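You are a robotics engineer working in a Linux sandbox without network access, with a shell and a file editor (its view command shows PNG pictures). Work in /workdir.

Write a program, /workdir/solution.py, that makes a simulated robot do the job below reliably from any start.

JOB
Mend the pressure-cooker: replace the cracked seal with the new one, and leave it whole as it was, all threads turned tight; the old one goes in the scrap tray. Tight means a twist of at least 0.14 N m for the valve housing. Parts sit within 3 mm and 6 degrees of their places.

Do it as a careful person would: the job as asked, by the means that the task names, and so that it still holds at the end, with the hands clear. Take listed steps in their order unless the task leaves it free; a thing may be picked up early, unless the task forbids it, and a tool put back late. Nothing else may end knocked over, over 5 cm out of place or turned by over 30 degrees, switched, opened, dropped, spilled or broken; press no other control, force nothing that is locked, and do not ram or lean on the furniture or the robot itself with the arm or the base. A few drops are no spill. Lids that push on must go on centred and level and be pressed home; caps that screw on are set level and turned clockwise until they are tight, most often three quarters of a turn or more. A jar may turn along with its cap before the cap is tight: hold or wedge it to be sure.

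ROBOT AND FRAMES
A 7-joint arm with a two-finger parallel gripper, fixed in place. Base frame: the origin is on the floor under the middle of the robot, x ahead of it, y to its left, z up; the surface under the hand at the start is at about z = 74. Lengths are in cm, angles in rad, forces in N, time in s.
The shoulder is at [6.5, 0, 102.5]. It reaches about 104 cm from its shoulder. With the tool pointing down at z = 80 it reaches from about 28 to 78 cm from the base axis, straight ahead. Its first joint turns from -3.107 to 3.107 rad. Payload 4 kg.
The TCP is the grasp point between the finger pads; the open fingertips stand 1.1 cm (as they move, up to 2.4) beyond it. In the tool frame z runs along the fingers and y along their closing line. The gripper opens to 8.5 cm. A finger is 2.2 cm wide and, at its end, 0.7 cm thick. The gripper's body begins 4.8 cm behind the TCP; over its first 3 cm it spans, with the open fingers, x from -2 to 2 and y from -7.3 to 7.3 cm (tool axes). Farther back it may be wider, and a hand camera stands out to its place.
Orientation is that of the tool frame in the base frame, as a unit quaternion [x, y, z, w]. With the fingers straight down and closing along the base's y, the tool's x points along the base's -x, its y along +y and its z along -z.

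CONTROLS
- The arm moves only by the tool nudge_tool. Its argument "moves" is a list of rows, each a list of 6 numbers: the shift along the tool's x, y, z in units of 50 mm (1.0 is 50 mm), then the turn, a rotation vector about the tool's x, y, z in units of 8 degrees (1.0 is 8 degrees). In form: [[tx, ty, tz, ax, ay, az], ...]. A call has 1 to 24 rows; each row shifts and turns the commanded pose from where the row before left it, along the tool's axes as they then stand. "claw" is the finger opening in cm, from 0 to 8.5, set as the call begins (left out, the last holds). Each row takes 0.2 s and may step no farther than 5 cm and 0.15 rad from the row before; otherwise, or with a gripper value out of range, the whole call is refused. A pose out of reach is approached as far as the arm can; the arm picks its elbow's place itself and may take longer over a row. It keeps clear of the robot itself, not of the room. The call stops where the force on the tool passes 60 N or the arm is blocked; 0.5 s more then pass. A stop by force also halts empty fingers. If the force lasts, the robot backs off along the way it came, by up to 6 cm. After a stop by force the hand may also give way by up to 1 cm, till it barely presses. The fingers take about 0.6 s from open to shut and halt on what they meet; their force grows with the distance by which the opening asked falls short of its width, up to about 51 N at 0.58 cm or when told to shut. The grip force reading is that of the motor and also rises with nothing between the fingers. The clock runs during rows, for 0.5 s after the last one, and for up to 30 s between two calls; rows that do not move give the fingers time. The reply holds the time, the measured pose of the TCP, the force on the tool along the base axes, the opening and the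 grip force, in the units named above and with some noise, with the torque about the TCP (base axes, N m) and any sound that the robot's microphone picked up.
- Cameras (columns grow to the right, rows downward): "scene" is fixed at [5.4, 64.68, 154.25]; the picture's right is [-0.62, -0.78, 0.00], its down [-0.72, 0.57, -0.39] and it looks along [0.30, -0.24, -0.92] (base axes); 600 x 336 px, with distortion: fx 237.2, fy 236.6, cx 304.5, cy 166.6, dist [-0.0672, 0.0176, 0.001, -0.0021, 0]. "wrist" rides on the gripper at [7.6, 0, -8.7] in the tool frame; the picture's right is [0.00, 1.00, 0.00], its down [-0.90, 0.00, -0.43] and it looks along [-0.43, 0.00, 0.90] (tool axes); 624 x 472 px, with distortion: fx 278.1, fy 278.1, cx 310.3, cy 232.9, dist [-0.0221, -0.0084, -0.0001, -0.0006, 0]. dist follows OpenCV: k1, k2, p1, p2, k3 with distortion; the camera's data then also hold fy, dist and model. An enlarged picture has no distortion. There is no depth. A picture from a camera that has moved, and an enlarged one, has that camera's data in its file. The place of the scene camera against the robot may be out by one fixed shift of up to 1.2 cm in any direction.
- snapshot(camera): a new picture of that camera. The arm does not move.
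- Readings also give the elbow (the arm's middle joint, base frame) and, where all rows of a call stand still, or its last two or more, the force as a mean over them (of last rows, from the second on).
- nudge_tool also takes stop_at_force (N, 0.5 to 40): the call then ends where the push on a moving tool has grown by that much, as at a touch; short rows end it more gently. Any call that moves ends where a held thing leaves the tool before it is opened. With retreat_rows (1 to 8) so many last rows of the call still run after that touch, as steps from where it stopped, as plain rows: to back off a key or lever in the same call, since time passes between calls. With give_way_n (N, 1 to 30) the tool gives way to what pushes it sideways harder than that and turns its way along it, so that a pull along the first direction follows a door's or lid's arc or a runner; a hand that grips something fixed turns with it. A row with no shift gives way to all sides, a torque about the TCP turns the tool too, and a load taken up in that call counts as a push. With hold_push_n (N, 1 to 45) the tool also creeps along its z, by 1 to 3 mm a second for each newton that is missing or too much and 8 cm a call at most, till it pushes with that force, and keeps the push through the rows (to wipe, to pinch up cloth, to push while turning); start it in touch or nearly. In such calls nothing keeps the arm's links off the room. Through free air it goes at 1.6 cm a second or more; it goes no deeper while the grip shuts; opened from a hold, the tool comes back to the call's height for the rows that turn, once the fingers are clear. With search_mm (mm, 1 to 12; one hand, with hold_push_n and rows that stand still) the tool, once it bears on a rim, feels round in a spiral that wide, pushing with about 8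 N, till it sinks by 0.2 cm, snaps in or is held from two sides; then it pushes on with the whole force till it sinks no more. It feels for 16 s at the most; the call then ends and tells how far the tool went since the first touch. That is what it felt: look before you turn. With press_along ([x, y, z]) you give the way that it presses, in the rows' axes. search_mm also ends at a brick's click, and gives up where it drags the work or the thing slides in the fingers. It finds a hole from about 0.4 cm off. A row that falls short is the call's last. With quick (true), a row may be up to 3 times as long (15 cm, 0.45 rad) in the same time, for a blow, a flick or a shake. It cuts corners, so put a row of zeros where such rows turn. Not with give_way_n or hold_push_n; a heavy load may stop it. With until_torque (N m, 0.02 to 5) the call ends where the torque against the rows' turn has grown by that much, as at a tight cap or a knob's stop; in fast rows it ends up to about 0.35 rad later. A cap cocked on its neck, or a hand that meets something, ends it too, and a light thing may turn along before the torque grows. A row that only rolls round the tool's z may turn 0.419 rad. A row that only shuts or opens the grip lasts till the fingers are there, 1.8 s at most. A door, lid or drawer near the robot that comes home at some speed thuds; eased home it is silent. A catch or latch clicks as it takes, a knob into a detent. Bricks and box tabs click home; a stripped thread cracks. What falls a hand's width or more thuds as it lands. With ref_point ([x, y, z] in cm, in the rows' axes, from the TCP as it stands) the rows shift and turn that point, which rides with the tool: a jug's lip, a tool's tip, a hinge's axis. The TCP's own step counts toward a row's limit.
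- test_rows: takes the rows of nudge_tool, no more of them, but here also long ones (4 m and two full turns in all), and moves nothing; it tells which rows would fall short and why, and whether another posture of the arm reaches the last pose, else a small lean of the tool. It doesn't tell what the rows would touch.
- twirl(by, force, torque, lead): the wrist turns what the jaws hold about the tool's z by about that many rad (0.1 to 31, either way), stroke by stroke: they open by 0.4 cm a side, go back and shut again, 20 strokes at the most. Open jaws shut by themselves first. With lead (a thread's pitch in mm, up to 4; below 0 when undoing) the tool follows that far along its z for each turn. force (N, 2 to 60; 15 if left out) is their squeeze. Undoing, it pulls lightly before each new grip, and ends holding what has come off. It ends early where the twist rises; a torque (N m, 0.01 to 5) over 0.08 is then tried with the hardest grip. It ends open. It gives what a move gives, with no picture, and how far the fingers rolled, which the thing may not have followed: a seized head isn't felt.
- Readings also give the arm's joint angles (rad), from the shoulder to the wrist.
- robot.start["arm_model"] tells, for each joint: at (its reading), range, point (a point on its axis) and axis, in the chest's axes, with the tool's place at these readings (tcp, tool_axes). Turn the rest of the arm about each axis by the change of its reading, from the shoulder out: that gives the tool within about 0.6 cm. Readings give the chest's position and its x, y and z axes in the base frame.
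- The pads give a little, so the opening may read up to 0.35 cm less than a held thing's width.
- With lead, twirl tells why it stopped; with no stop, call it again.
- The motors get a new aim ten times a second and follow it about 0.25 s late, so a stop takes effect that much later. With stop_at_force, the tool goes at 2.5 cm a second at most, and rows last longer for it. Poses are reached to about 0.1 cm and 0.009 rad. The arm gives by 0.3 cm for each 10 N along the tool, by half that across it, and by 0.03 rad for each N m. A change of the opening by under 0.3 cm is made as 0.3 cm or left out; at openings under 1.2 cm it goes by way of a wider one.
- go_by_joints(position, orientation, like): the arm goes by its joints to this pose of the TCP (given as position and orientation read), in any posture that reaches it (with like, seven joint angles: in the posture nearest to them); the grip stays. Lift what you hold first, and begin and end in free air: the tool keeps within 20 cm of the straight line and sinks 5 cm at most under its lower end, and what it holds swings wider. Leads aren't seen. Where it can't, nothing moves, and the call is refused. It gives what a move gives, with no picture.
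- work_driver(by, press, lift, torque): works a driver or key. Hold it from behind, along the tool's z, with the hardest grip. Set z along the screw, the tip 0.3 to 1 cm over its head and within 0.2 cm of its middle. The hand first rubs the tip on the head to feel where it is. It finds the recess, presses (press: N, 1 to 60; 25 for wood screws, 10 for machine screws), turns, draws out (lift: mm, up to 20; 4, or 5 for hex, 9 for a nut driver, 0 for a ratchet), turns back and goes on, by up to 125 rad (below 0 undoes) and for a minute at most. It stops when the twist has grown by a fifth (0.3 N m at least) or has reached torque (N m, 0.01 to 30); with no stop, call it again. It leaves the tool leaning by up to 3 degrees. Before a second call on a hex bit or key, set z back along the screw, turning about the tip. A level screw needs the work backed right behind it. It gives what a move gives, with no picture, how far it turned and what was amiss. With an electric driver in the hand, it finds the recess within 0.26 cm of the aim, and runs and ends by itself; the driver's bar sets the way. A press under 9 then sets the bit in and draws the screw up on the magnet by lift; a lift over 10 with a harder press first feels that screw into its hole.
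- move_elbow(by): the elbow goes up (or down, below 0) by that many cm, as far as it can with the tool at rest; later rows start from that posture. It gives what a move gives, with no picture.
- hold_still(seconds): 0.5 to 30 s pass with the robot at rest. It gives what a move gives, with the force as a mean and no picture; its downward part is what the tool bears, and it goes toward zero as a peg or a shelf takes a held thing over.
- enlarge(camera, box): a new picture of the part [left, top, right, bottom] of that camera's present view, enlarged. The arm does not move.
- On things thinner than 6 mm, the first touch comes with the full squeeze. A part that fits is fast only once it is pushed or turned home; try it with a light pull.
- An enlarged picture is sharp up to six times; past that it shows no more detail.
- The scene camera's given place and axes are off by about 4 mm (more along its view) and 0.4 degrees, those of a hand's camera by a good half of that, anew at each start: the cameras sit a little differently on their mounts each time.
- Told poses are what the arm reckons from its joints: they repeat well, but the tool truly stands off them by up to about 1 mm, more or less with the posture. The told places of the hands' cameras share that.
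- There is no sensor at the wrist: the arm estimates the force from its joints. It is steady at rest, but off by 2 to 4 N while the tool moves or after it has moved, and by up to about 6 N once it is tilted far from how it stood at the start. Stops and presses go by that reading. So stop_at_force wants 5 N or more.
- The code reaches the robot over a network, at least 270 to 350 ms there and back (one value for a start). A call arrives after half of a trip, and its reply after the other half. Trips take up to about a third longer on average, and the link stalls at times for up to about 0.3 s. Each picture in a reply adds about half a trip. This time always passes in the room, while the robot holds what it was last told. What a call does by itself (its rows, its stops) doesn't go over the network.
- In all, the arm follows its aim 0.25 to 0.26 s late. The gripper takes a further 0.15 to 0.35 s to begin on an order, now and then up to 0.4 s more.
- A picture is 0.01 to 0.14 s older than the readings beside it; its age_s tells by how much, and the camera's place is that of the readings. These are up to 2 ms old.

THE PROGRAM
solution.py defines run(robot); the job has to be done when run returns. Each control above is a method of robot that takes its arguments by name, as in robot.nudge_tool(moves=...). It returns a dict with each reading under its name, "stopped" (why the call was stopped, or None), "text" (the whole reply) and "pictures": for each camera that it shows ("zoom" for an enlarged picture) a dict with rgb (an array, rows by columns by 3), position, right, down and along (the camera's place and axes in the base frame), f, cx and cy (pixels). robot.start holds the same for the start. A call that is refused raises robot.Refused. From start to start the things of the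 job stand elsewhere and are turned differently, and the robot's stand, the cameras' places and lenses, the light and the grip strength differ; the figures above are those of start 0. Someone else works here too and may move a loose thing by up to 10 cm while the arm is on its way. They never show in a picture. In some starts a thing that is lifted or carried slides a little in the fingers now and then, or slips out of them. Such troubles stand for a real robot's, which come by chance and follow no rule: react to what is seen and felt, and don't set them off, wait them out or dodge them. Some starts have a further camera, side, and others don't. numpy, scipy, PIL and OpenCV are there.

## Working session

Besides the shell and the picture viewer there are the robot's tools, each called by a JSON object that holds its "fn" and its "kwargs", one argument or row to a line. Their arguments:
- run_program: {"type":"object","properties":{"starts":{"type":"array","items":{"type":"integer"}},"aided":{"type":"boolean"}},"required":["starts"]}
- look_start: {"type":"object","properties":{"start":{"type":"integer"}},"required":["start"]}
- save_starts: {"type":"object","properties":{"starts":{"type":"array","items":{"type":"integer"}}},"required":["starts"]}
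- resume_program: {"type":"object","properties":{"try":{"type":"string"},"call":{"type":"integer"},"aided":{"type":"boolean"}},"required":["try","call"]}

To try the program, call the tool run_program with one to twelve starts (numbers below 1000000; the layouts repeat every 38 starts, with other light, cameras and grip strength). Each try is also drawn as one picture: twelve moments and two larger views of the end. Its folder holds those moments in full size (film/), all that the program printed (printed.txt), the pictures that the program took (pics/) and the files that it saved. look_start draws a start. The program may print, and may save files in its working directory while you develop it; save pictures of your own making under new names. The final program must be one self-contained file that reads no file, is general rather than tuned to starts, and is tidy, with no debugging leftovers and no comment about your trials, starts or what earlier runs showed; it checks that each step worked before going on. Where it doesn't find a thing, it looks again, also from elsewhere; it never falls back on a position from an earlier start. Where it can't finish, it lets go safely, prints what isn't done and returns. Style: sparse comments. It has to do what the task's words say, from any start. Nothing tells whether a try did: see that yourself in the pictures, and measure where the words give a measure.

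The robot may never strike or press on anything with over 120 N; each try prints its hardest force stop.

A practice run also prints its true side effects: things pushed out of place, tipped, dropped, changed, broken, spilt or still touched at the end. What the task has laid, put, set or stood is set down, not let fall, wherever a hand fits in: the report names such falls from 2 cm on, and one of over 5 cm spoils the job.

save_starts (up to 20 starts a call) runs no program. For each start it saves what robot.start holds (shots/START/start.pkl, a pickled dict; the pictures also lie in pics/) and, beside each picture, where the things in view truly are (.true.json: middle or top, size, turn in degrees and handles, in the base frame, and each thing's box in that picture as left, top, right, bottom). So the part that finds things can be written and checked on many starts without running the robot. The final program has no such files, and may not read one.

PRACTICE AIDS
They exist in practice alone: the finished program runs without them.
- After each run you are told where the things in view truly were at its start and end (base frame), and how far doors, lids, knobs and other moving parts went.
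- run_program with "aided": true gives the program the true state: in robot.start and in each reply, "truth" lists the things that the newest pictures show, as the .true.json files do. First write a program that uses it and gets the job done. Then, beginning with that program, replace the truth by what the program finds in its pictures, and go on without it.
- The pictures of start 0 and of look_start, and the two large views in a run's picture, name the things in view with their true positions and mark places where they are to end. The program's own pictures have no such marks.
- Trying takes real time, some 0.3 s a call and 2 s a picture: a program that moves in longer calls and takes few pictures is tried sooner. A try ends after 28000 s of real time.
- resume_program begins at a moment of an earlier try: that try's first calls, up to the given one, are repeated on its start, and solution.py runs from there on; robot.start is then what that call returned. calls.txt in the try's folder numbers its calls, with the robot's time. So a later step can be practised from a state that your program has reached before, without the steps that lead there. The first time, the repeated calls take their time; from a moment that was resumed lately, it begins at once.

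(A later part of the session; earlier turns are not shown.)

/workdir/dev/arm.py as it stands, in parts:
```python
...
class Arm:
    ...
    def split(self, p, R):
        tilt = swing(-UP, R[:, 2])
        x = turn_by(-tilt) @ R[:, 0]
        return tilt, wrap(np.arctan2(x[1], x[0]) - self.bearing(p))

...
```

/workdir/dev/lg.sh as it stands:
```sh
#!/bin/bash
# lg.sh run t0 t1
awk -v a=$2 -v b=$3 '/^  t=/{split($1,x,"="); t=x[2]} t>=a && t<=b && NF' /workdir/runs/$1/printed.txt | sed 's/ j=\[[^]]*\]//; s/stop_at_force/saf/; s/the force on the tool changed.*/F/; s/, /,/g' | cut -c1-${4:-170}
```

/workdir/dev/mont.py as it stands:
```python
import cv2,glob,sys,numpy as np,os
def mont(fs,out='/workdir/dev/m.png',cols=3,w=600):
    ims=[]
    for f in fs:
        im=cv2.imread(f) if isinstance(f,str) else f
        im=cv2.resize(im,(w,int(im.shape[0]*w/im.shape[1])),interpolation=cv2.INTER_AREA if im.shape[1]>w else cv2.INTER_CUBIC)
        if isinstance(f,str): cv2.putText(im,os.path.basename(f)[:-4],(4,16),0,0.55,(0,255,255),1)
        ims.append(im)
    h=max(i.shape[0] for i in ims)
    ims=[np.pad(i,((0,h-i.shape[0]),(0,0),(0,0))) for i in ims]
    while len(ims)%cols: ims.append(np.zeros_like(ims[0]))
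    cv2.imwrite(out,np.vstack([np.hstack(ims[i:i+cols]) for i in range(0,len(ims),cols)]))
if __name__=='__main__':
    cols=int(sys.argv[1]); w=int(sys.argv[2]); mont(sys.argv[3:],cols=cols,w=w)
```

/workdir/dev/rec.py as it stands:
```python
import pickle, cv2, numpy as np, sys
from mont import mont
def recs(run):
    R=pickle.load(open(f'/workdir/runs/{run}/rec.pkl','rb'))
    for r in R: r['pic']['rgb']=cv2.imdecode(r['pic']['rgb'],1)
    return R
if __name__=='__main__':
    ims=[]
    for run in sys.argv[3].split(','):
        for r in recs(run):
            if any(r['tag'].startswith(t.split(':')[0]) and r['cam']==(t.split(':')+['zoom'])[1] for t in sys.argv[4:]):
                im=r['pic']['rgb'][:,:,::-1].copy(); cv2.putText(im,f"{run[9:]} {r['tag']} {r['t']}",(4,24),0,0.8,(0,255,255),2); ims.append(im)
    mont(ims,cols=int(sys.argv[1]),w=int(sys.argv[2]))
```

{"fn": "run_program", "kwargs": {
  "starts": [12,13,14,16,17,18,19,20,21,22,23,26],
  "aided": true
}}

```text
start 12: the program ran to its end; ended at 452 s after 277 calls; force stops 0; side effects: cooker hood is still touched; picture: runs/019_start12/film.png
truly, at the start (base frame, cm): pressure cooker middle [25.8, 65.5, 81.7], turned 119.0 degrees; new seal middle [45.8, 41.3, 74.4], turned 83.0 degrees; steam hood middle [28.3, 61.1, 89.2], turned 119.0 degrees; cooker scrap top [62.1, 50.0, 74.4], turned -28.0 degrees
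truly, at the end (base frame, cm): pressure cooker middle [25.9, 65.6, 81.7], turned 118.0 degrees; valve plunger middle [28.2, 61.2, 91.1], turned 119.0 degrees; valve housing middle [28.2, 61.1, 89.1], turned -134.0 degrees; steam hood middle [28.2, 61.1, 89.2], turned 120.0 degrees; cracked seal middle [62.3, 50.2, 74.8], turned 91.0 degrees; cooker scrap top [62.1, 50.0, 74.4], turned -28.0 degrees; leaflet middle [61.3, 78.2, 87.3], turned -43.0 degrees; scrap tray middle [62.1, 50.0, 75.3], turned -28.0 degrees
 0.96, 0.39, 0.83, -0.32, 1.4, 0.15]  
  t=443.4 nudge3 {} p=[28.24, 61.05, 95.17] F=[-1.7, -1.8, -0.4] Tz=0.13 gap=7.05 g=0.1 j=[1.34, 0.93, 0.39, 0.71, -0.31, 1.54, 0.12]  
  t=445.4 nudge1 {'claw': 3} p=[28.2, 61.07, 95.16] F=[-1.4, -1.5, -0.5] Tz=0.15 gap=3.04 g=0.1 j=[1.34, 0.93, 0.39, 0.71, -0.31, 1.54, 0.12]  
  t=447.0 nudge4 {} p=[28.24, 61.11, 94.23] F=[-3.3, -2.6, 4.7] Tz=0.17 gap=3.08 g=0.5 j=[1.34, 0.94, 0.38, 0.73, -0.31, 1.51, 0.13]  
  t=449.5 nudge8 {'hold_push_n': 42} p=[28.23, 61.1, 94.12] F=[-6.8, -11.0, 41.8] Tz=0.15 gap=2.93 g=9.4 j=[1.34, 0.93, 0.38, 0.76, -0.3, 1.48, 0.13]  ['heard: snap']
## pressed [28.23 61.1  94.12] [-6.8, -11.0, 41.8] True
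  t=451.1 nudge1 {} p=[28.25, 61.14, 94.15] F=[-2.7, -0.9, 3.0] Tz=0.16 gap=1.99 g=0.0 j=[1.34, 0.94, 0.36, 0.72, -0.3, 1.52, 0.13] stopped in row 1: the held thing left the tool; the commande 
## fitted 451.1 [('steam hood', [28.2, 61.1, 89.2], 0, 120.0, 451.1), ('pressure cooker', [25.9, 65.6, 81.7], 0, 118.0, 451.1)]
............................................................................................................................................................................................................................................................................................................................................................................................................................................................................................................................................................................................................................................................................................................................................................................................................................................................................................................................................................................................................................................................................................................................................................................................................................................................................................................................................................................................................................................................................................................................................................

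start 13: the program ran to its end; ended at 439 s after 265 calls; force stops 0; side effects: cooker hood is still touched; picture: runs/019_start13/film.png
truly, at the start (base frame, cm): pressure cooker middle [22.0, 64.1, 81.7], turned 94.0 degrees; new seal middle [37.0, 38.2, 74.4], turned -179.0 degrees; valve plunger middle [22.3, 59.1, 91.1], turned 94.0 degrees; steam hood middle [22.3, 59.1, 89.2], turned 94.0 degrees; cooker scrap top [47.7, 46.1, 74.4], turned -45.0 degrees
truly, at the end (base frame, cm): pressure cooker middle [22.0, 64.1, 81.7], turned 93.0 degrees; valve plunger middle [22.2, 59.1, 91.1], turned 93.0 degrees; valve housing middle [22.2, 59.1, 89.1], turned -161.0 degrees; steam hood middle [22.3, 59.1, 89.2], turned 95.0 degrees; cracked seal middle [47.7, 46.1, 74.8], turned 68.0 degrees; cooker scrap top [47.8, 46.1, 74.4], turned -45.0 degrees; scrap tray middle [47.8, 46.1, 75.3], turned -45.0 degrees
 j=[1.37, 0.83, 0.15, 1.04, -0.12, 1.27, 0.07]  
  t=429.9 nudge3 {} p=[22.21, 59.05, 95.22] F=[-1.1, 1.2, -1.5] Tz=-0.12 gap=6.99 g=0.0 j=[1.36, 0.8, 0.15, 0.96, -0.11, 1.39, 0.06]  
  t=432.0 nudge1 {'claw': 3} p=[22.21, 59.08, 95.13] F=[-1.1, 1.1, -1.5] Tz=-0.13 gap=3.0 g=0.1 j=[1.36, 0.8, 0.15, 0.96, -0.11, 1.39, 0.06]  
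  t=433.6 nudge4 {} p=[22.21, 59.08, 94.3] F=[0.5, 0.8, 3.0] Tz=0.11 gap=3.0 g=0.1 j=[1.36, 0.8, 0.15, 0.97, -0.11, 1.36, 0.06]  
  t=436.1 nudge8 {'hold_push_n': 42} p=[22.24, 59.07, 94.16] F=[-1.5, -13.2, 42.1] Tz=0.05 gap=3.0 g=11.2 j=[1.36, 0.8, 0.14, 0.98, -0.11, 1.35, 0.06]  ['heard: snap']
## pressed [22.24 59.07 94.16] [-1.5, -13.2, 42.1] True
  t=438.0 nudge1 {} p=[22.16, 59.19, 94.13] F=[1.0, 3.1, 0.2] Tz=0.02 gap=3.89 g=0.1 j=[1.36, 0.82, 0.13, 0.96, -0.1, 1.38, 0.06] stopped in row 1: the held thing left the tool; the commande 
## fitted 438.0 [('steam hood', [22.3, 59.1, 89.2], 0, 95.0, 438.0), ('pressure cooker', [22.0, 64.1, 81.7], 0, 93.0, 438.0)]
............................................................................................................................................................................................................................................................................................................................................................................................................................................................................................................................................................................................................................................................................................................................................................................................................................................................................................................................................................................................................................................................................................................................................................................................................................................................................................................................................................................................................................................................................................................................................................

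start 14: the program ran to its end; ended at 451 s after 263 calls; force stops 0; side effects: cooker hood is still touched; picture: runs/019_start14/film.png
truly, at the start (base frame, cm): pressure cooker middle [42.3, 63.3, 81.7], turned 49.0 degrees; new seal middle [51.1, 33.4, 74.4], turned -31.0 degrees; valve plunger middle [39.0, 59.6, 91.1], turned 49.0 degrees; steam hood middle [39.0, 59.6, 89.2], turned 49.0 degrees; cooker scrap top [61.5, 44.6, 74.4], turned -19.0 degrees
truly, at the end (base frame, cm): pressure cooker middle [42.3, 63.3, 81.7], turned 49.0 degrees; valve plunger middle [39.0, 59.5, 91.1], turned 49.0 degrees; valve housing middle [39.0, 59.5, 89.1], turned 158.0 degrees; steam hood middle [39.0, 59.5, 89.2], turned 55.0 degrees; cracked seal middle [61.5, 44.5, 74.8], turned 27.0 degrees; cooker scrap top [61.5, 44.6, 74.4], turned -19.0 degrees; scrap tray middle [61.5, 44.6, 75.3], turned -19.0 degrees
[1.13, 1.06, 0.26, 0.59, -0.23, 1.51, 0.08]  
  t=441.1 nudge3 {} p=[39.02, 59.48, 95.15] F=[0.5, 0.8, -1.0] Tz=0.03 gap=6.99 g=0.0 j=[1.11, 1.06, 0.26, 0.42, -0.23, 1.68, 0.06]  
  t=443.3 nudge1 {'claw': 3} p=[39.03, 59.49, 95.2] F=[0.3, 0.8, -0.5] Tz=0.05 gap=2.99 g=0.1 j=[1.11, 1.06, 0.26, 0.42, -0.23, 1.68, 0.06]  
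  t=445.1 nudge5 {} p=[38.92, 59.5, 94.28] F=[-0.5, 1.7, 3.8] Tz=-0.05 gap=2.99 g=0.6 j=[1.12, 1.05, 0.26, 0.47, -0.23, 1.63, 0.06]  
  t=448.1 nudge8 {'hold_push_n': 42} p=[38.95, 59.57, 94.19] F=[-5.6, -7.9, 42.1] Tz=-0.02 gap=2.96 g=10.2 j=[1.12, 1.04, 0.26, 0.5, -0.22, 1.6, 0.07]  ['heard: snap']
## pressed [38.95 59.57 94.19] [-5.6, -7.9, 42.1] True
  t=449.8 nudge1 {} p=[38.94, 59.6, 94.18] F=[-0.7, 0.9, 1.1] Tz=-0.05 gap=3.04 g=0.4 j=[1.11, 1.07, 0.25, 0.44, -0.22, 1.66, 0.06] stopped in row 1: the held thing left the tool; the commande 
## fitted 449.8 [('steam hood', [39.0, 59.5, 89.2], 0, 55.0, 449.8), ('pressure cooker', [42.3, 63.3, 81.7], 0, 49.0, 449.8)]
............................................................................................................................................................................................................................................................................................................................................................................................................................................................................................................................................................................................................................................................................................................................................................................................................................................................................................................................................................................................................................................................................................................................................................................................................................................................................................................................................................................................................................................................................................................................................................

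start 16: the program ran to its end; ended at 445 s after 267 calls; force stops 0; side effects: cooker hood is still touched; picture: runs/019_start16/film.png
truly, at the start (base frame, cm): pressure cooker middle [33.7, 56.7, 81.7], turned 82.0 degrees; new seal middle [52.8, 30.5, 74.4], turned 171.0 degrees; steam hood middle [33.1, 51.8, 89.2], turned 82.0 degrees; cooker scrap top [64.2, 42.1, 74.4], turned -134.0 degrees
truly, at the end (base frame, cm): pressure cooker middle [33.7, 56.7, 81.7], turned 82.0 degrees; valve plunger middle [33.1, 51.8, 91.0], turned 78.0 degrees; valve housing middle [33.1, 51.8, 89.1], turned -161.0 degrees; steam hood middle [33.1, 51.8, 89.2], turned 83.0 degrees; cracked seal middle [64.1, 42.1, 74.8], turned 56.0 degrees; cooker scrap top [64.2, 42.2, 74.4], turned -134.0 degrees; scrap tray middle [64.2, 42.2, 75.3], turned -134.0 degrees; leaflet middle [70.4, 72.6, 87.3], turned -34.0 degrees
.12, 51.83, 90.2] F=[0.9, -1.8, 0.0] Tz=0.12 gap=7.0 g=0.0 j=[1.13, 0.77, 0.09, 1.18, -0.07, 1.19, 0.05]  
  t=435.6 nudge3 {} p=[33.1, 51.77, 95.2] F=[-0.1, -0.7, -0.4] Tz=0.07 gap=7.0 g=0.1 j=[1.13, 0.73, 0.09, 1.09, -0.06, 1.32, 0.04]  
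  t=437.7 nudge1 {'claw': 3} p=[33.12, 51.78, 95.16] F=[0.0, -0.4, -0.3] Tz=0.08 gap=3.0 g=0.0 j=[1.13, 0.73, 0.09, 1.09, -0.06, 1.32, 0.04]  
  t=439.4 nudge4 {} p=[33.01, 51.81, 94.31] F=[0.7, -1.3, 5.2] Tz=0.19 gap=3.0 g=0.9 j=[1.13, 0.73, 0.09, 1.11, -0.06, 1.3, 0.04]  
  t=441.9 nudge8 {'hold_push_n': 42} p=[32.99, 51.78, 94.18] F=[-6.7, -12.5, 43.1] Tz=0.2 gap=2.95 g=10.7 j=[1.13, 0.73, 0.08, 1.12, -0.06, 1.29, 0.04]  ['heard: snap']
## pressed [32.99 51.78 94.18] [-6.7, -12.5, 43.1] True
  t=443.6 nudge1 {} p=[33.07, 51.73, 94.2] F=[-2.6, -7.7, 17.1] Tz=0.2 gap=2.71 g=1.3 j=[1.13, 0.74, 0.08, 1.11, -0.06, 1.3, 0.04]  
## fitted 443.6 [('steam hood', [33.1, 51.8, 89.2], 0, 83.0, 443.6), ('pressure cooker', [33.7, 56.7, 81.7], 0, 82.0, 443.6)]
............................................................................................................................................................................................................................................................................................................................................................................................................................................................................................................................................................................................................................................................................................................................................................................................................................................................................................................................................................................................................................................................................................................................................................................................................................................................................................................................................................................................................................................................................................................................................................

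start 17: the program ran to its end; ended at 436 s after 259 calls; force stops 0; side effects: cooker hood is still touched; picture: runs/019_start17/film.png
truly, at the start (base frame, cm): pressure cooker middle [39.3, 56.8, 81.7], turned 116.0 degrees; new seal middle [58.0, 29.0, 74.4], turned 83.0 degrees; valve plunger middle [41.4, 52.3, 91.1], turned 116.0 degrees; steam hood middle [41.4, 52.3, 89.2], turned 116.0 degrees; cooker scrap top [67.5, 33.5, 74.4], turned -30.0 degrees
truly, at the end (base frame, cm): pressure cooker middle [39.2, 56.7, 81.7], turned 116.0 degrees; valve plunger middle [41.3, 52.2, 91.0], turned 116.0 degrees; valve housing middle [41.4, 52.2, 89.1], turned -137.0 degrees; steam hood middle [41.4, 52.2, 89.2], turned 115.0 degrees; cracked seal middle [67.4, 33.4, 74.8], turned 89.0 degrees; cooker scrap top [67.5, 33.5, 74.4], turned -30.0 degrees; leaflet middle [63.9, 76.2, 87.3], turned -53.0 degrees; scrap tray middle [67.5, 33.5, 75.3], turned -30.0 degrees
0.27] F=[0.6, -0.4, -0.8] Tz=0.01 gap=7.0 g=0.1 j=[1.04, 0.88, 0.17, 0.94, -0.14, 1.32, 0.07]  
  t=427.0 nudge3 {} p=[41.45, 52.16, 94.75] F=[-0.4, -0.5, 0.2] Tz=-0.27 gap=7.0 g=0.0 j=[1.04, 0.86, 0.17, 0.86, -0.13, 1.44, 0.06]  
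  t=429.0 nudge1 {'claw': 3} p=[41.45, 52.17, 94.74] F=[-0.4, -0.7, 0.8] Tz=-0.24 gap=3.01 g=0.1 j=[1.04, 0.86, 0.17, 0.85, -0.13, 1.44, 0.06]  
  t=430.6 nudge3 {} p=[41.44, 52.16, 94.3] F=[-0.1, -1.1, 2.8] Tz=-0.12 gap=3.01 g=0.0 j=[1.04, 0.86, 0.17, 0.87, -0.13, 1.42, 0.07]  
  t=433.5 nudge8 {'hold_push_n': 42} p=[41.48, 52.14, 94.09] F=[-4.1, -7.9, 40.0] Tz=-0.13 gap=3.24 g=7.5 j=[1.04, 0.85, 0.17, 0.89, -0.12, 1.4, 0.06]  ['heard: snap']
## pressed [41.48 52.14 94.09] [-4.1, -7.9, 40.0] True
  t=435.1 nudge1 {} p=[41.36, 52.24, 94.18] F=[-2.7, -5.7, 17.7] Tz=-0.17 gap=3.04 g=2.0 j=[1.03, 0.87, 0.16, 0.85, -0.13, 1.44, 0.07]  
## fitted 435.1 [('steam hood', [41.4, 52.2, 89.2], 0, 115.0, 435.1), ('pressure cooker', [39.2, 56.7, 81.7], 0, 116.0, 435.1)]
............................................................................................................................................................................................................................................................................................................................................................................................................................................................................................................................................................................................................................................................................................................................................................................................................................................................................................................................................................................................................................................................................................................................................................................................................................................................................................................................................................................................................................................................................................................................................................

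start 18: the program ran to its end; ended at 438 s after 268 calls; force stops 0; side effects: cooker hood is still touched; picture: runs/019_start18/film.png
truly, at the start (base frame, cm): pressure cooker middle [55.7, -42.9, 81.7], turned 56.0 degrees; new seal middle [29.2, -60.0, 74.4], turned 60.0 degrees; steam hood middle [53.0, -47.0, 89.2], turned 56.0 degrees; cooker scrap top [35.9, -71.1, 74.4], turned 110.0 degrees
truly, at the end (base frame, cm): pressure cooker middle [55.7, -42.8, 81.7], turned 56.0 degrees; new seal middle [53.0, -47.0, 89.2], turned 88.0 degrees; valve plunger middle [63.2, -56.3, 75.1], turned -41.0 degrees; valve housing middle [52.9, -47.0, 89.1], turned 163.0 degrees; steam hood middle [52.9, -47.0, 89.2], turned 56.0 degrees; cracked seal middle [36.1, -71.5, 74.8], turned 44.0 degrees; cooker scrap top [35.9, -71.1, 74.4], turned 110.0 degrees; leaflet middle [66.2, -77.6, 87.3], turned -129.0 degrees; scrap tray middle [35.9, -71.1, 75.3], turned 110.0 degrees
68, 1.0, 0.34, 0.71, -0.28, 1.46, 0.11]  
  t=429.1 nudge3 {} p=[52.79, -47.07, 95.2] F=[0.3, 0.0, 1.3] Tz=0.01 gap=7.03 g=0.0 j=[-0.7, 0.98, 0.34, 0.59, -0.28, 1.59, 0.1]  
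  t=431.3 nudge1 {'claw': 3} p=[52.85, -47.0, 95.17] F=[0.2, -0.9, 1.3] Tz=0.01 gap=3.04 g=0.2 j=[-0.7, 0.98, 0.34, 0.59, -0.28, 1.59, 0.1]  
  t=432.9 nudge4 {} p=[52.9, -46.99, 94.23] F=[-1.0, -0.9, 3.7] Tz=0.11 gap=3.04 g=0.1 j=[-0.7, 0.98, 0.34, 0.62, -0.28, 1.56, 0.1]  
  t=435.3 nudge8 {'hold_push_n': 42} p=[52.89, -46.99, 94.12] F=[-7.9, 6.1, 41.8] Tz=0.01 gap=2.92 g=10.2 j=[-0.69, 0.97, 0.33, 0.66, -0.27, 1.52, 0.1]  ['heard: snap']
## pressed [ 52.89 -46.99  94.12] [-7.9, 6.1, 41.8] True
  t=437.0 nudge1 {} p=[53.03, -46.96, 94.15] F=[-1.5, 0.0, 3.6] Tz=0.04 gap=2.68 g=0.3 j=[-0.7, 0.99, 0.33, 0.61, -0.27, 1.57, 0.09] stopped in row 1: the held thing left the tool; the commande 
## fitted 437.0 [('steam hood', [52.9, -47.0, 89.2], 0, 56.0, 437.0), ('pressure cooker', [55.7, -42.8, 81.7], 0, 56.0, 437.0)]
............................................................................................................................................................................................................................................................................................................................................................................................................................................................................................................................................................................................................................................................................................................................................................................................................................................................................................................................................................................................................................................................................................................................................................................................................................................................................................................................................................................................................................................................................................................................................................

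start 19: the program ran to its end; ended at 465 s after 281 calls; force stops 0; side effects: cooker hood is still touched; picture: runs/019_start19/film.png
truly, at the start (base frame, cm): pressure cooker middle [43.1, 50.5, 81.7], turned 130.0 degrees; new seal middle [52.6, 25.5, 74.4], turned -107.0 degrees; valve plunger middle [46.3, 46.7, 91.1], turned 130.0 degrees; steam hood middle [46.3, 46.7, 89.2], turned 130.0 degrees; cooker scrap top [73.4, 35.2, 74.4], turned -79.0 degrees
truly, at the end (base frame, cm): pressure cooker middle [43.0, 50.5, 81.7], turned 130.0 degrees; valve plunger middle [46.2, 46.7, 91.0], turned 130.0 degrees; valve housing middle [46.2, 46.7, 89.1], turned -133.0 degrees; steam hood middle [46.2, 46.7, 89.2], turned 131.0 degrees; cracked seal middle [73.6, 35.4, 74.8], turned 107.0 degrees; cooker scrap top [73.4, 35.2, 74.4], turned -79.0 degrees; scrap tray middle [73.4, 35.2, 75.3], turned -79.0 degrees; leaflet middle [84.9, 56.0, 87.3], turned -47.0 degrees
7, 46.77, 90.23] F=[1.1, -1.3, 1.2] Tz=0.07 gap=7.0 g=0.2 j=[0.92, 0.84, 0.13, 1.02, -0.1, 1.27, 0.06]  
  t=457.0 nudge3 {} p=[46.21, 46.65, 95.22] F=[1.3, -0.8, 0.8] Tz=-0.11 gap=7.0 g=0.1 j=[0.91, 0.81, 0.13, 0.93, -0.1, 1.4, 0.05]  
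  t=459.0 nudge1 {'claw': 3} p=[46.2, 46.65, 95.18] F=[1.0, -1.6, 1.0] Tz=-0.08 gap=3.0 g=0.0 j=[0.91, 0.82, 0.13, 0.92, -0.1, 1.42, 0.05]  
  t=460.6 nudge4 {} p=[46.23, 46.7, 94.33] F=[-1.1, -2.5, 5.8] Tz=0.07 gap=3.0 g=0.4 j=[0.91, 0.82, 0.13, 0.94, -0.1, 1.39, 0.05]  
  t=463.1 nudge8 {'hold_push_n': 42} p=[46.22, 46.69, 94.22] F=[-7.9, -11.9, 42.1] Tz=-0.01 gap=2.84 g=9.0 j=[0.91, 0.82, 0.13, 0.95, -0.1, 1.37, 0.06]  ['heard: snap']
## pressed [46.22 46.69 94.22] [-7.9, -11.9, 42.1] True
  t=464.1 nudge1 {} p=[46.25, 46.69, 94.23] F=[-4.6, -7.1, 19.0] Tz=0.05 gap=2.64 g=1.3 j=[0.91, 0.82, 0.12, 0.94, -0.09, 1.39, 0.05]  
## fitted 464.1 [('steam hood', [46.2, 46.7, 89.2], 0, 131.0, 464.1), ('pressure cooker', [43.0, 50.5, 81.7], 0, 130.0, 464.1)]
............................................................................................................................................................................................................................................................................................................................................................................................................................................................................................................................................................................................................................................................................................................................................................................................................................................................................................................................................................................................................................................................................................................................................................................................................................................................................................................................................................................................................................................................................................................................................................

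start 20: the program ran to its end; ended at 424 s after 267 calls; force stops 0; side effects: cooker hood is still touched; picture: runs/019_start20/film.png
truly, at the start (base frame, cm): pressure cooker middle [35.4, 59.3, 81.7], turned 138.0 degrees; new seal middle [62.1, 38.4, 74.4], turned -120.0 degrees; valve plunger middle [39.1, 55.9, 91.1], turned 138.0 degrees; steam hood middle [39.1, 55.9, 89.2], turned 138.0 degrees; cooker scrap top [69.4, 48.6, 74.4], turned 132.0 degrees
truly, at the end (base frame, cm): pressure cooker middle [35.4, 59.3, 81.7], turned 138.0 degrees; new seal middle [39.2, 56.0, 88.5], turned -94.0 degrees; valve plunger middle [39.1, 55.8, 91.0], turned 138.0 degrees; valve housing middle [39.1, 55.9, 89.1], turned -101.0 degrees; steam hood middle [39.1, 55.9, 89.2], turned 136.0 degrees; cracked seal middle [69.9, 48.9, 74.8], turned 111.0 degrees; cooker scrap top [69.4, 48.6, 74.4], turned 132.0 degrees; scrap tray middle [69.4, 48.6, 75.3], turned 132.0 degrees
, 90.18] F=[-1.5, -1.1, -0.9] Tz=0.01 gap=7.04 g=0.1 j=[1.12, 0.95, 0.26, 0.82, -0.22, 1.4, 0.1]  
  t=415.5 nudge3 {} p=[39.06, 55.85, 95.2] F=[-0.6, 0.7, -1.3] Tz=-0.09 gap=7.04 g=0.1 j=[1.12, 0.92, 0.26, 0.72, -0.21, 1.52, 0.09]  
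  t=417.6 nudge1 {'claw': 3} p=[39.05, 55.87, 95.16] F=[-0.7, 0.8, -1.3] Tz=-0.09 gap=3.03 g=0.1 j=[1.12, 0.92, 0.26, 0.72, -0.21, 1.52, 0.09]  
  t=419.2 nudge4 {} p=[39.2, 55.87, 94.31] F=[-2.6, 0.5, 5.0] Tz=-0.03 gap=3.03 g=0.1 j=[1.12, 0.92, 0.26, 0.74, -0.21, 1.49, 0.1]  
  t=421.6 nudge8 {'hold_push_n': 42} p=[39.11, 55.86, 94.18] F=[-7.2, -9.0, 40.7] Tz=-0.02 gap=2.92 g=10.6 j=[1.12, 0.91, 0.25, 0.77, -0.2, 1.46, 0.1]  ['heard: snap']
## pressed [39.11 55.86 94.18] [-7.2, -9.0, 40.7] True
  t=422.6 nudge1 {} p=[39.13, 55.86, 94.19] F=[-3.9, -5.7, 19.1] Tz=-0.02 gap=2.75 g=1.7 j=[1.11, 0.94, 0.25, 0.72, -0.2, 1.51, 0.09]  
## fitted 422.6 [('steam hood', [39.1, 55.9, 89.2], 0, 136.0, 422.6), ('pressure cooker', [35.4, 59.3, 81.7], 0, 138.0, 422.6)]
............................................................................................................................................................................................................................................................................................................................................................................................................................................................................................................................................................................................................................................................................................................................................................................................................................................................................................................................................................................................................................................................................................................................................................................................................................................................................................................................................................................................................................................................................................................................................................

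start 21: the program ran to its end; ended at 449 s after 275 calls; force stops 0; side effects: cooker hood is still touched; picture: runs/019_start21/film.png
truly, at the start (base frame, cm): pressure cooker middle [28.6, 68.5, 81.7], turned 84.0 degrees; new seal middle [43.9, 37.1, 74.4], turned 169.0 degrees; steam hood middle [28.1, 63.6, 89.2], turned 84.0 degrees; cooker scrap top [60.6, 57.8, 74.4], turned -16.0 degrees
truly, at the end (base frame, cm): pressure cooker middle [28.2, 67.3, 81.7], turned 83.0 degrees; valve plunger middle [27.6, 62.3, 91.0], turned 83.0 degrees; valve housing middle [27.6, 62.3, 89.1], turned -170.0 degrees; steam hood middle [27.6, 62.3, 89.2], turned 84.0 degrees; cracked seal middle [61.0, 58.2, 74.8], turned 58.0 degrees; cooker scrap top [60.6, 57.8, 74.4], turned -16.0 degrees; scrap tray middle [60.6, 57.8, 75.3], turned -16.0 degrees
r: 1']
  t=440.8 nudge3 {} p=[27.67, 62.23, 95.23] F=[1.0, 1.0, 0.4] Tz=0.07 gap=7.03 g=0.2 j=[1.34, 0.97, 0.39, 0.62, -0.32, 1.58, 0.12]  ['stops so far: 1']
  t=442.9 nudge1 {'claw': 3} p=[27.66, 62.25, 95.23] F=[1.0, 1.2, 0.7] Tz=0.03 gap=3.03 g=0.1 j=[1.34, 0.97, 0.39, 0.62, -0.32, 1.58, 0.12]  ['stops so far: 1']
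  t=444.7 nudge5 {} p=[27.55, 62.31, 94.22] F=[2.0, -0.1, 4.9] Tz=0.06 gap=3.03 g=0.1 j=[1.35, 0.97, 0.39, 0.66, -0.32, 1.55, 0.12]  ['stops so far: 1']
  t=447.1 nudge8 {'hold_push_n': 42} p=[27.59, 62.29, 94.14] F=[-1.4, -10.0, 41.3] Tz=-0.11 gap=2.89 g=10.1 j=[1.35, 0.96, 0.38, 0.7, -0.31, 1.51, 0.13]  ['heard: snap', 'stops so far: 1']
## pressed [27.59 62.29 94.14] [-1.4, -10.0, 41.3] True
  t=448.1 nudge1 {} p=[27.62, 62.31, 94.15] F=[0.1, -5.0, 19.9] Tz=-0.02 gap=2.66 g=2.3 j=[1.34, 0.98, 0.37, 0.65, -0.31, 1.56, 0.12]  ['stops so far: 1']
## fitted 448.1 [('steam hood', [27.6, 62.3, 89.2], 0, 84.0, 448.1), ('pressure cooker', [28.2, 67.3, 81.7], 0, 83.0, 448.1)]
............................................................................................................................................................................................................................................................................................................................................................................................................................................................................................................................................................................................................................................................................................................................................................................................................................................................................................................................................................................................................................................................................................................................................................................................................................................................................................................................................................................................................................................................................................................................................................

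start 22: the program ran to its end; ended at 450 s after 266 calls; force stops 0; side effects: cooker hood is still touched; picture: runs/019_start22/film.png
truly, at the start (base frame, cm): pressure cooker middle [30.9, 66.1, 81.7], turned 62.0 degrees; new seal middle [40.0, 43.1, 74.4], turned -172.0 degrees; valve plunger middle [28.6, 61.6, 91.1], turned 62.0 degrees; steam hood middle [28.6, 61.6, 89.2], turned 62.0 degrees; cooker scrap top [62.0, 56.3, 74.4], turned -25.0 degrees
truly, at the end (base frame, cm): pressure cooker middle [30.9, 65.9, 81.7], turned 63.0 degrees; valve plunger middle [28.6, 61.5, 91.1], turned 63.0 degrees; valve housing middle [28.6, 61.5, 89.1], turned 173.0 degrees; steam hood middle [28.6, 61.5, 89.2], turned 63.0 degrees; cracked seal middle [62.4, 56.6, 74.8], turned 40.0 degrees; cooker scrap top [62.0, 56.3, 74.4], turned -25.0 degrees; scrap tray middle [62.0, 56.3, 75.3], turned -25.0 degrees; leaflet middle [62.2, 89.1, 87.3], turned -55.0 degrees
.37, 0.98, 0.47, 0.79, -0.39, 1.44, 0.18]  
  t=440.6 nudge3 {} p=[28.56, 61.44, 95.26] F=[1.4, -0.1, -2.2] Tz=-0.18 gap=7.0 g=0.2 j=[1.35, 0.96, 0.46, 0.67, -0.37, 1.57, 0.15]  
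  t=442.6 nudge1 {'claw': 3} p=[28.55, 61.44, 95.22] F=[1.6, -0.2, -2.0] Tz=-0.18 gap=3.0 g=0.1 j=[1.35, 0.96, 0.46, 0.67, -0.37, 1.57, 0.15]  
  t=444.4 nudge5 {} p=[28.57, 61.61, 94.29] F=[0.4, -0.9, 4.8] Tz=0.04 gap=3.0 g=0.4 j=[1.36, 0.96, 0.46, 0.69, -0.37, 1.55, 0.15]  
  t=447.4 nudge8 {'hold_push_n': 42} p=[28.56, 61.57, 94.16] F=[-3.6, -8.6, 41.6] Tz=-0.1 gap=2.93 g=10.0 j=[1.36, 0.95, 0.45, 0.72, -0.37, 1.51, 0.16]  ['heard: snap']
## pressed [28.56 61.57 94.16] [-3.6, -8.6, 41.6] True
  t=448.9 nudge1 {} p=[28.51, 61.61, 94.16] F=[0.5, 0.0, 2.2] Tz=-0.07 gap=3.0 g=0.1 j=[1.35, 0.96, 0.44, 0.69, -0.36, 1.54, 0.15] stopped in row 1: the held thing left the tool; the commande 
## fitted 448.9 [('steam hood', [28.6, 61.5, 89.2], 0, 63.0, 448.9), ('pressure cooker', [30.9, 65.9, 81.7], 0, 63.0, 448.9)]
............................................................................................................................................................................................................................................................................................................................................................................................................................................................................................................................................................................................................................................................................................................................................................................................................................................................................................................................................................................................................................................................................................................................................................................................................................................................................................................................................................................................................................................................................................................................................................

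start 23: the program ran to its end; ended at 220 s after 120 calls; force stops 1, the hardest at 85 N; side effects: cooker pot is still touched; cooker worn is still touched; picture: runs/019_start23/film.png
truly, at the start (base frame, cm): pressure cooker middle [25.4, 69.3, 81.7], turned 88.0 degrees; new seal middle [52.9, 43.2, 74.4], turned 110.0 degrees; valve plunger middle [25.2, 64.3, 91.1], turned 88.0 degrees; steam hood middle [25.2, 64.3, 89.2], turned 88.0 degrees; cooker scrap top [54.2, 54.9, 74.4], turned -42.0 degrees
truly, at the end (base frame, cm): pressure cooker middle [69.9, 57.3, 81.8], turned 114.0 degrees; new seal middle [52.9, 43.2, 74.4], turned 110.0 degrees; valve plunger middle [30.9, 44.0, 76.0], turned 75.0 degrees; cracked seal middle [71.8, 52.7, 89.3], turned 52.0 degrees; cooker scrap top [88.3, 51.6, 74.4], turned -7.0 degrees; scrap tray middle [88.3, 51.6, 75.3], turned -7.0 degrees; leaflet middle [61.8, 84.7, 87.3], turned -46.0 degrees
t=207.0 nudge2 {} p=[25.25, 64.17, 90.83] F=[1.4, 3.6, -14.9] Tz=-0.06 gap=2.6 g=41.9 j=[1.37, 1.03, 0.33, 0.64, -0.28, 1.51, 0.11]  
  t=209.4 nudge5 {} p=[25.06, 63.85, 90.97] F=[1.2, -0.5, -4.8] Tz=0.02 gap=2.6 g=41.5 j=[1.35, 1.09, 0.32, 0.5, -0.27, 1.65, 0.08] stopped in row 5: the arm was blocked; the commanded pose is ['stops so far: 1']
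## INHAND lifted cracked seal 209.4 [-0.02 -0.02  2.08] 4 gap 2.6 seen 209.4
  t=215.4 nudge14 {} p=[54.34, 54.63, 91.23] F=[-3.8, -6.9, 3.1] Tz=0.27 gap=2.6 g=41.9 j=[0.91, 1.14, 0.38, 0.39, -0.35, 1.53, 0.08]  ['stops so far: 1']
## tray 215.4 [('cooker scrap', [70.7, 51.8, 74.4], None, -12.0, 215.4)]
## INHAND carried cracked seal 215.4 [-0.    0.01  2.14] 6 gap 2.6 seen 215.4
  t=220.1 nudge14 {} p=[71.22, 52.26, 90.48] F=[0.3, 0.6, 2.5] Tz=0.02 gap=2.56 g=41.4 j=[0.73, 1.18, 0.34, 0.39, -0.34, 1.15, 0.07] stopped in row 14: the force on the tool passed its limit at ['stops so far: 2, the hardest at 85 N']
## TROUBLE the arm did not arrive
............................................................................................................................................................................................................................................................................................................................................................................................................................................................................................................................................................................................................................................................................................................................................................................................................................................................................................................................................................................................................................................................................................................................................................................................................................................................................................................................................................................................................................................................................................................................................................

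start 26: the program ran to its end; ended at 455 s after 275 calls; force stops 0; side effects: cooker hood is still touched; picture: runs/019_start26/film.png
truly, at the start (base frame, cm): pressure cooker middle [68.2, 16.0, 81.7], turned -12.0 degrees; new seal middle [62.3, -11.6, 74.4], turned -28.0 degrees; valve plunger middle [63.3, 17.0, 91.1], turned -12.0 degrees; steam hood middle [63.3, 17.0, 89.2], turned -12.0 degrees; cooker scrap top [78.0, -15.5, 74.4], turned -66.0 degrees
truly, at the end (base frame, cm): pressure cooker middle [68.1, 15.7, 81.7], turned -15.0 degrees; valve plunger middle [63.3, 17.1, 91.1], turned -19.0 degrees; valve housing middle [63.3, 17.0, 89.1], turned 92.0 degrees; steam hood middle [63.3, 17.0, 89.2], turned -10.0 degrees; cracked seal middle [78.1, -15.6, 74.8], turned -42.0 degrees; cooker scrap top [78.0, -15.4, 74.4], turned -66.0 degrees; scrap tray middle [78.0, -15.4, 75.3], turned -66.0 degrees; leaflet middle [103.1, 9.2, 87.3], turned -86.0 degrees
0.81, -0.09, 1.12, 0.07, 1.22, -0.05]  
  t=445.8 nudge3 {} p=[63.23, 16.94, 95.18] F=[1.5, 0.7, -1.2] Tz=0.08 gap=7.05 g=0.0 j=[0.24, 0.76, -0.09, 1.03, 0.06, 1.34, -0.03]  
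  t=448.0 nudge1 {'claw': 3} p=[63.23, 16.94, 95.14] F=[1.4, 0.6, -1.0] Tz=0.08 gap=3.04 g=0.1 j=[0.24, 0.76, -0.09, 1.03, 0.06, 1.34, -0.03]  
  t=449.8 nudge4 {} p=[63.32, 17.04, 94.3] F=[1.0, -1.1, 5.5] Tz=0.11 gap=3.04 g=0.5 j=[0.24, 0.77, -0.09, 1.05, 0.06, 1.32, -0.03]  
  t=452.2 nudge8 {'hold_push_n': 42} p=[63.29, 17.02, 94.18] F=[-9.7, -5.6, 42.4] Tz=0.07 gap=2.96 g=10.6 j=[0.24, 0.76, -0.09, 1.06, 0.06, 1.3, -0.03]  ['heard: snap']
## pressed [63.29 17.02 94.18] [-9.7, -5.6, 42.4] True
  t=453.7 nudge1 {} p=[63.33, 16.9, 94.17] F=[1.3, -0.9, 2.6] Tz=0.03 gap=2.99 g=0.0 j=[0.25, 0.78, -0.09, 1.03, 0.07, 1.34, -0.04] stopped in row 1: the held thing left the tool; the commande 
## fitted 453.7 [('steam hood', [63.3, 17.0, 89.2], 0, -10.0, 453.7), ('pressure cooker', [68.1, 15.7, 81.7], 0, -15.0, 453.7)]
............................................................................................................................................................................................................................................................................................................................................................................................................................................................................................................................................................................................................................................................................................................................................................................................................................................................................................................................................................................................................................................................................................................................................................................................................................................................................................................................................................................................................................................................................................................................................................
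```

```bash
cd /workdir
dev/lg.sh 019_start23 196 210 150; grep -B3 -A3 blocked runs/019_start21/printed.txt | sed 's/ j=\[[^]]*\]//; s/, /,/g' | cut -c1-170; for s in 12 13 14 16 17 18 19 20 21 22 26; do echo "== $s $(grep -E '^## (MOVED|perched|fitted new|pressed|strokes)' runs/019_start$s/printed.txt | sed 's/## //; s/(.pressure cooker.*//; s/ \+/ /g; s/, /,/g; s/.new seal.,//' | cut -c1-110| head -n -1 | tr '\n' '|')"; done; python3 - <<'EOF'
import re,glob
for f in sorted(glob.glob('/workdir/runs/01[49]_start*/printed.txt')):
    last={}
    for l in open(f):
        m=re.match(r'## INHAND (\w+) (.*?) ([\d.]+) \[(.*?)\] (\S+)',l)
        if m:
            o=[float(x) for x in m[4].split()]
            if m[1]!='lifted' and max(abs(a-b) for a,b in zip(o,last[m[2]]))>0.22: print(f[14:25],l.strip(),last[m[2]])
            if m[1]=='lifted' and (abs(o[0])>0.25 or int(m[5])>5): print(f[14:25],l.strip())
            last[m[2]]=o
EOF
```

```text
  t=196.4 nudge3 {} p=[25.22,64.32,90.59] F=[2.9,-1.4,0.6] Tz=-0.01 gap=4.2 g=0.0  
  t=199.0 nudge1 {'claw': 0} p=[25.18,64.34,90.66] F=[0.5,-1.4,0.7] Tz=-0.03 gap=2.6 g=41.7  
  t=200.4 nudge2 {} p=[25.19,64.34,90.66] F=[-0.1,-0.4,-2.1] Tz=-0.02 gap=2.6 g=41.6  
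  t=201.6 nudge2 {} p=[25.19,64.34,90.66] F=[0.2,0.6,-5.6] Tz=0.0 gap=2.6 g=41.4  
  t=203.1 nudge2 {} p=[25.2,64.32,90.67] F=[0.4,1.2,-9.1] Tz=-0.04 gap=2.6 g=41.6  
  t=204.4 nudge2 {} p=[25.26,64.2,90.73] F=[0.3,-0.1,-14.5] Tz=-0.06 gap=2.6 g=41.6  
  t=205.7 nudge2 {} p=[25.26,64.21,90.73] F=[1.2,1.8,-14.0] Tz=-0.09 gap=2.6 g=41.4  
  t=207.0 nudge2 {} p=[25.25,64.17,90.83] F=[1.4,3.6,-14.9] Tz=-0.06 gap=2.6 g=41.9  
  t=209.4 nudge5 {} p=[25.06,63.85,90.97] F=[1.2,-0.5,-4.8] Tz=0.02 gap=2.6 g=41.5 stopped in row 5: the arm was blocked; the commanded pose is ['stop
## INHAND lifted cracked seal 209.4 [-0.02 -0.02  2.08] 4 gap 2.6 seen 209.4
  t=53.4 nudge2 {} p=[28.05,63.49,90.02] F=[1.5,3.7,-12.7] Tz=-0.01 gap=5.37 g=40.6  
  t=54.7 nudge2 {} p=[28.05,63.46,90.02] F=[1.4,3.8,-12.8] Tz=0.01 gap=5.37 g=40.1  
## hood pull 8
  t=56.9 nudge5 {} p=[27.82,62.92,90.01] F=[2.0,0.2,0.2] Tz=0.07 gap=5.37 g=40.0 stopped in row 5: the arm was blocked; the commanded pose is ['stops so far: 1']
## INHAND lifted steam hood 56.9 [-0.11  0.06  0.83] 0 gap 5.37 seen 56.9
  t=61.4 nudge16 {} p=[5.05,64.01,79.09] F=[0.8,1.1,1.6] Tz=0.17 gap=5.37 g=40.5  ['heard: pop','stops so far: 1']
## INHAND carried steam hood 61.4 [-0.11 -0.05  0.89] 7 gap 5.37 seen 61.4
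== 12 strokes 5|MOVED late new seal [45.8 41.3 74.4] {'name': 'centre': [44.5,33.9,74.4],'size': [2.6,2.5,0.9],'yaw': 116.0,'t|perched 250.5 [([28.2,61.2,89.7],6,143.0,250.5)]|pressed [28.33 61.19 91.38] [-5.6,-9.2,39.2]|
== 13 strokes 5|perched 237.0 [([22.3,59.2,89.8],0,-154.0,237.0)]|pressed [22.32 59.18 91.41] [-3.5,-9.6,39.9]|
== 14 strokes 5|perched 244.7 [([39.0,59.5,89.7],3,-8.0,244.7)]|pressed [39.02 59.59 91.41] [-5.6,-7.2,38.6]|
== 16 strokes 5|perched 239.8 [([33.1,51.8,89.7],1,-158.0,239.8)]|pressed [33.11 51.85 91.43] [-4.7,-10.3,40.2]|
== 17 strokes 5|perched 233.9 [([41.4,52.2,89.8],0,109.0,233.9)]|pressed [41.47 52.3 91.42] [-6.6,-11.0,40.0]|
== 18 strokes 5|perched 233.5 [([53.0,-47.1,89.7],8,85.0,233.5)]|pressed [ 53.07 -47.06 92.28] [-8.0,6.5,38.8]|
== 19 strokes 5|perched 254.0 [([46.3,46.6,89.7],3,-88.0,254.0)]|pressed [46.32 46.77 91.46] [-6.7,-10.6,39.3]|
== 20 strokes 5|perched 228.5 [([39.1,55.9,89.7],2,-94.0,228.5)]|pressed [39.14 56.01 91.44] [-5.4,-12.1,39.1]|
== 21 strokes 5|perched 252.5 [([27.6,62.3,89.7],5,-164.0,252.5)]|pressed [27.67 62.32 91.33] [-2.5,-9.1,39.1]|
== 22 strokes 5|perched 244.5 [([28.6,61.5,89.7],4,-152.0,244.5)]|pressed [28.61 61.59 91.43] [-2.3,-9.4,39.9]|
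== 26 strokes 5|MOVED new seal [ 62.3 -11.6 74.4] [ 61.1 -15.7 74.5]|perched 253.8 [([63.4,17.1,89.7],2,-6.0,253.8)]|pressed [63.42 17.03 91.43] [-8.7,-3.4,39.9]|
014_start1/ ## INHAND carried valve plunger 177.7 [-0.1   0.01  3.19] 1 gap 0.67 seen 177.7 [-0.05, -0.05, 1.83]
019_start26 ## INHAND offer valve housing 308.2 [-0.03  0.03  1.36] 0 gap 3.87 seen 308.2 [0.1, -0.02, 1.04]
019_start26 ## INHAND offer steam hood 436.2 [0.03 0.01 0.66] 1 gap 5.25 seen 436.2 [0.03, -0.03, 1.11]
```

```bash
cd /workdir/dev
python3 rec.py 6 320 019_start18,018_start9,018_start10,018_start27 "above new" "on new" "perched new" "fitted new" "offer new" "valve cracked"; ./lg.sh 019_start18 224 245 150; grep "fitted.*new seal" ../runs/019_start18/printed.txt
```

```text
  t=226.3 nudge3 {} p=[52.89,-46.98,92.29] F=[-0.2,-0.4,0.9] Tz=0.05 gap=2.33 g=4.6  
  t=227.3 nudge1 {} p=[52.92,-46.98,92.46] F=[0.3,-0.3,0.0] Tz=0.0 gap=2.33 g=4.9  
  t=229.7 nudge1 {} p=[52.87,-46.95,91.78] F=[-2.1,2.7,-0.7] Tz=0.07 gap=2.33 g=4.7  
  t=232.3 nudge1 {'claw': 3.6} p=[52.94,-47.05,91.81] F=[1.3,-0.3,2.3] Tz=-0.01 gap=3.6 g=0.0  
  t=233.5 nudge1 {} p=[52.82,-46.99,93.52] F=[-0.1,1.2,0.5] Tz=0.06 gap=3.6 g=0.1  
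## perched 233.5 [('new seal',[53.0,-47.1,89.7],8,85.0,233.5)]
  t=235.0 nudge1 {} p=[52.9,-46.98,93.14] F=[1.1,-0.3,1.0] Tz=0.09 gap=3.6 g=0.0  
  t=236.4 nudge1 {'claw': 1.5} p=[52.9,-46.99,93.16] F=[1.0,-0.3,1.0] Tz=0.09 gap=1.48 g=0.1  
  t=238.5 nudge6 {} p=[52.98,-47.0,92.54] F=[-2.3,0.7,6.6] Tz=-0.01 gap=1.48 g=0.8  
  t=240.9 nudge8 {'hold_push_n': 40} p=[53.07,-47.06,92.28] F=[-8.0,6.5,38.8] Tz=-0.04 gap=1.68 g=8.7  
## pressed [ 53.07 -47.06  92.28] [-8.0,6.5,38.8]
  t=242.2 nudge2 {} p=[52.76,-46.98,92.75] F=[-0.4,0.1,0.0] Tz=-0.07 gap=1.48 g=0.2 stopped in row 2: the held thing left the tool; the commande 
## fitted 242.2 [('new seal',[52.9,-47.0,89.3],10,88.0,242.2),('pressure cooker',[55.7,-42.8,81.7],0,56.0,242.2)]
## fitted 242.2 [('new seal', [52.9, -47.0, 89.3], 10, 88.0, 242.2), ('pressure cooker', [55.7, -42.8, 81.7], 0, 56.0, 242.2)]
```

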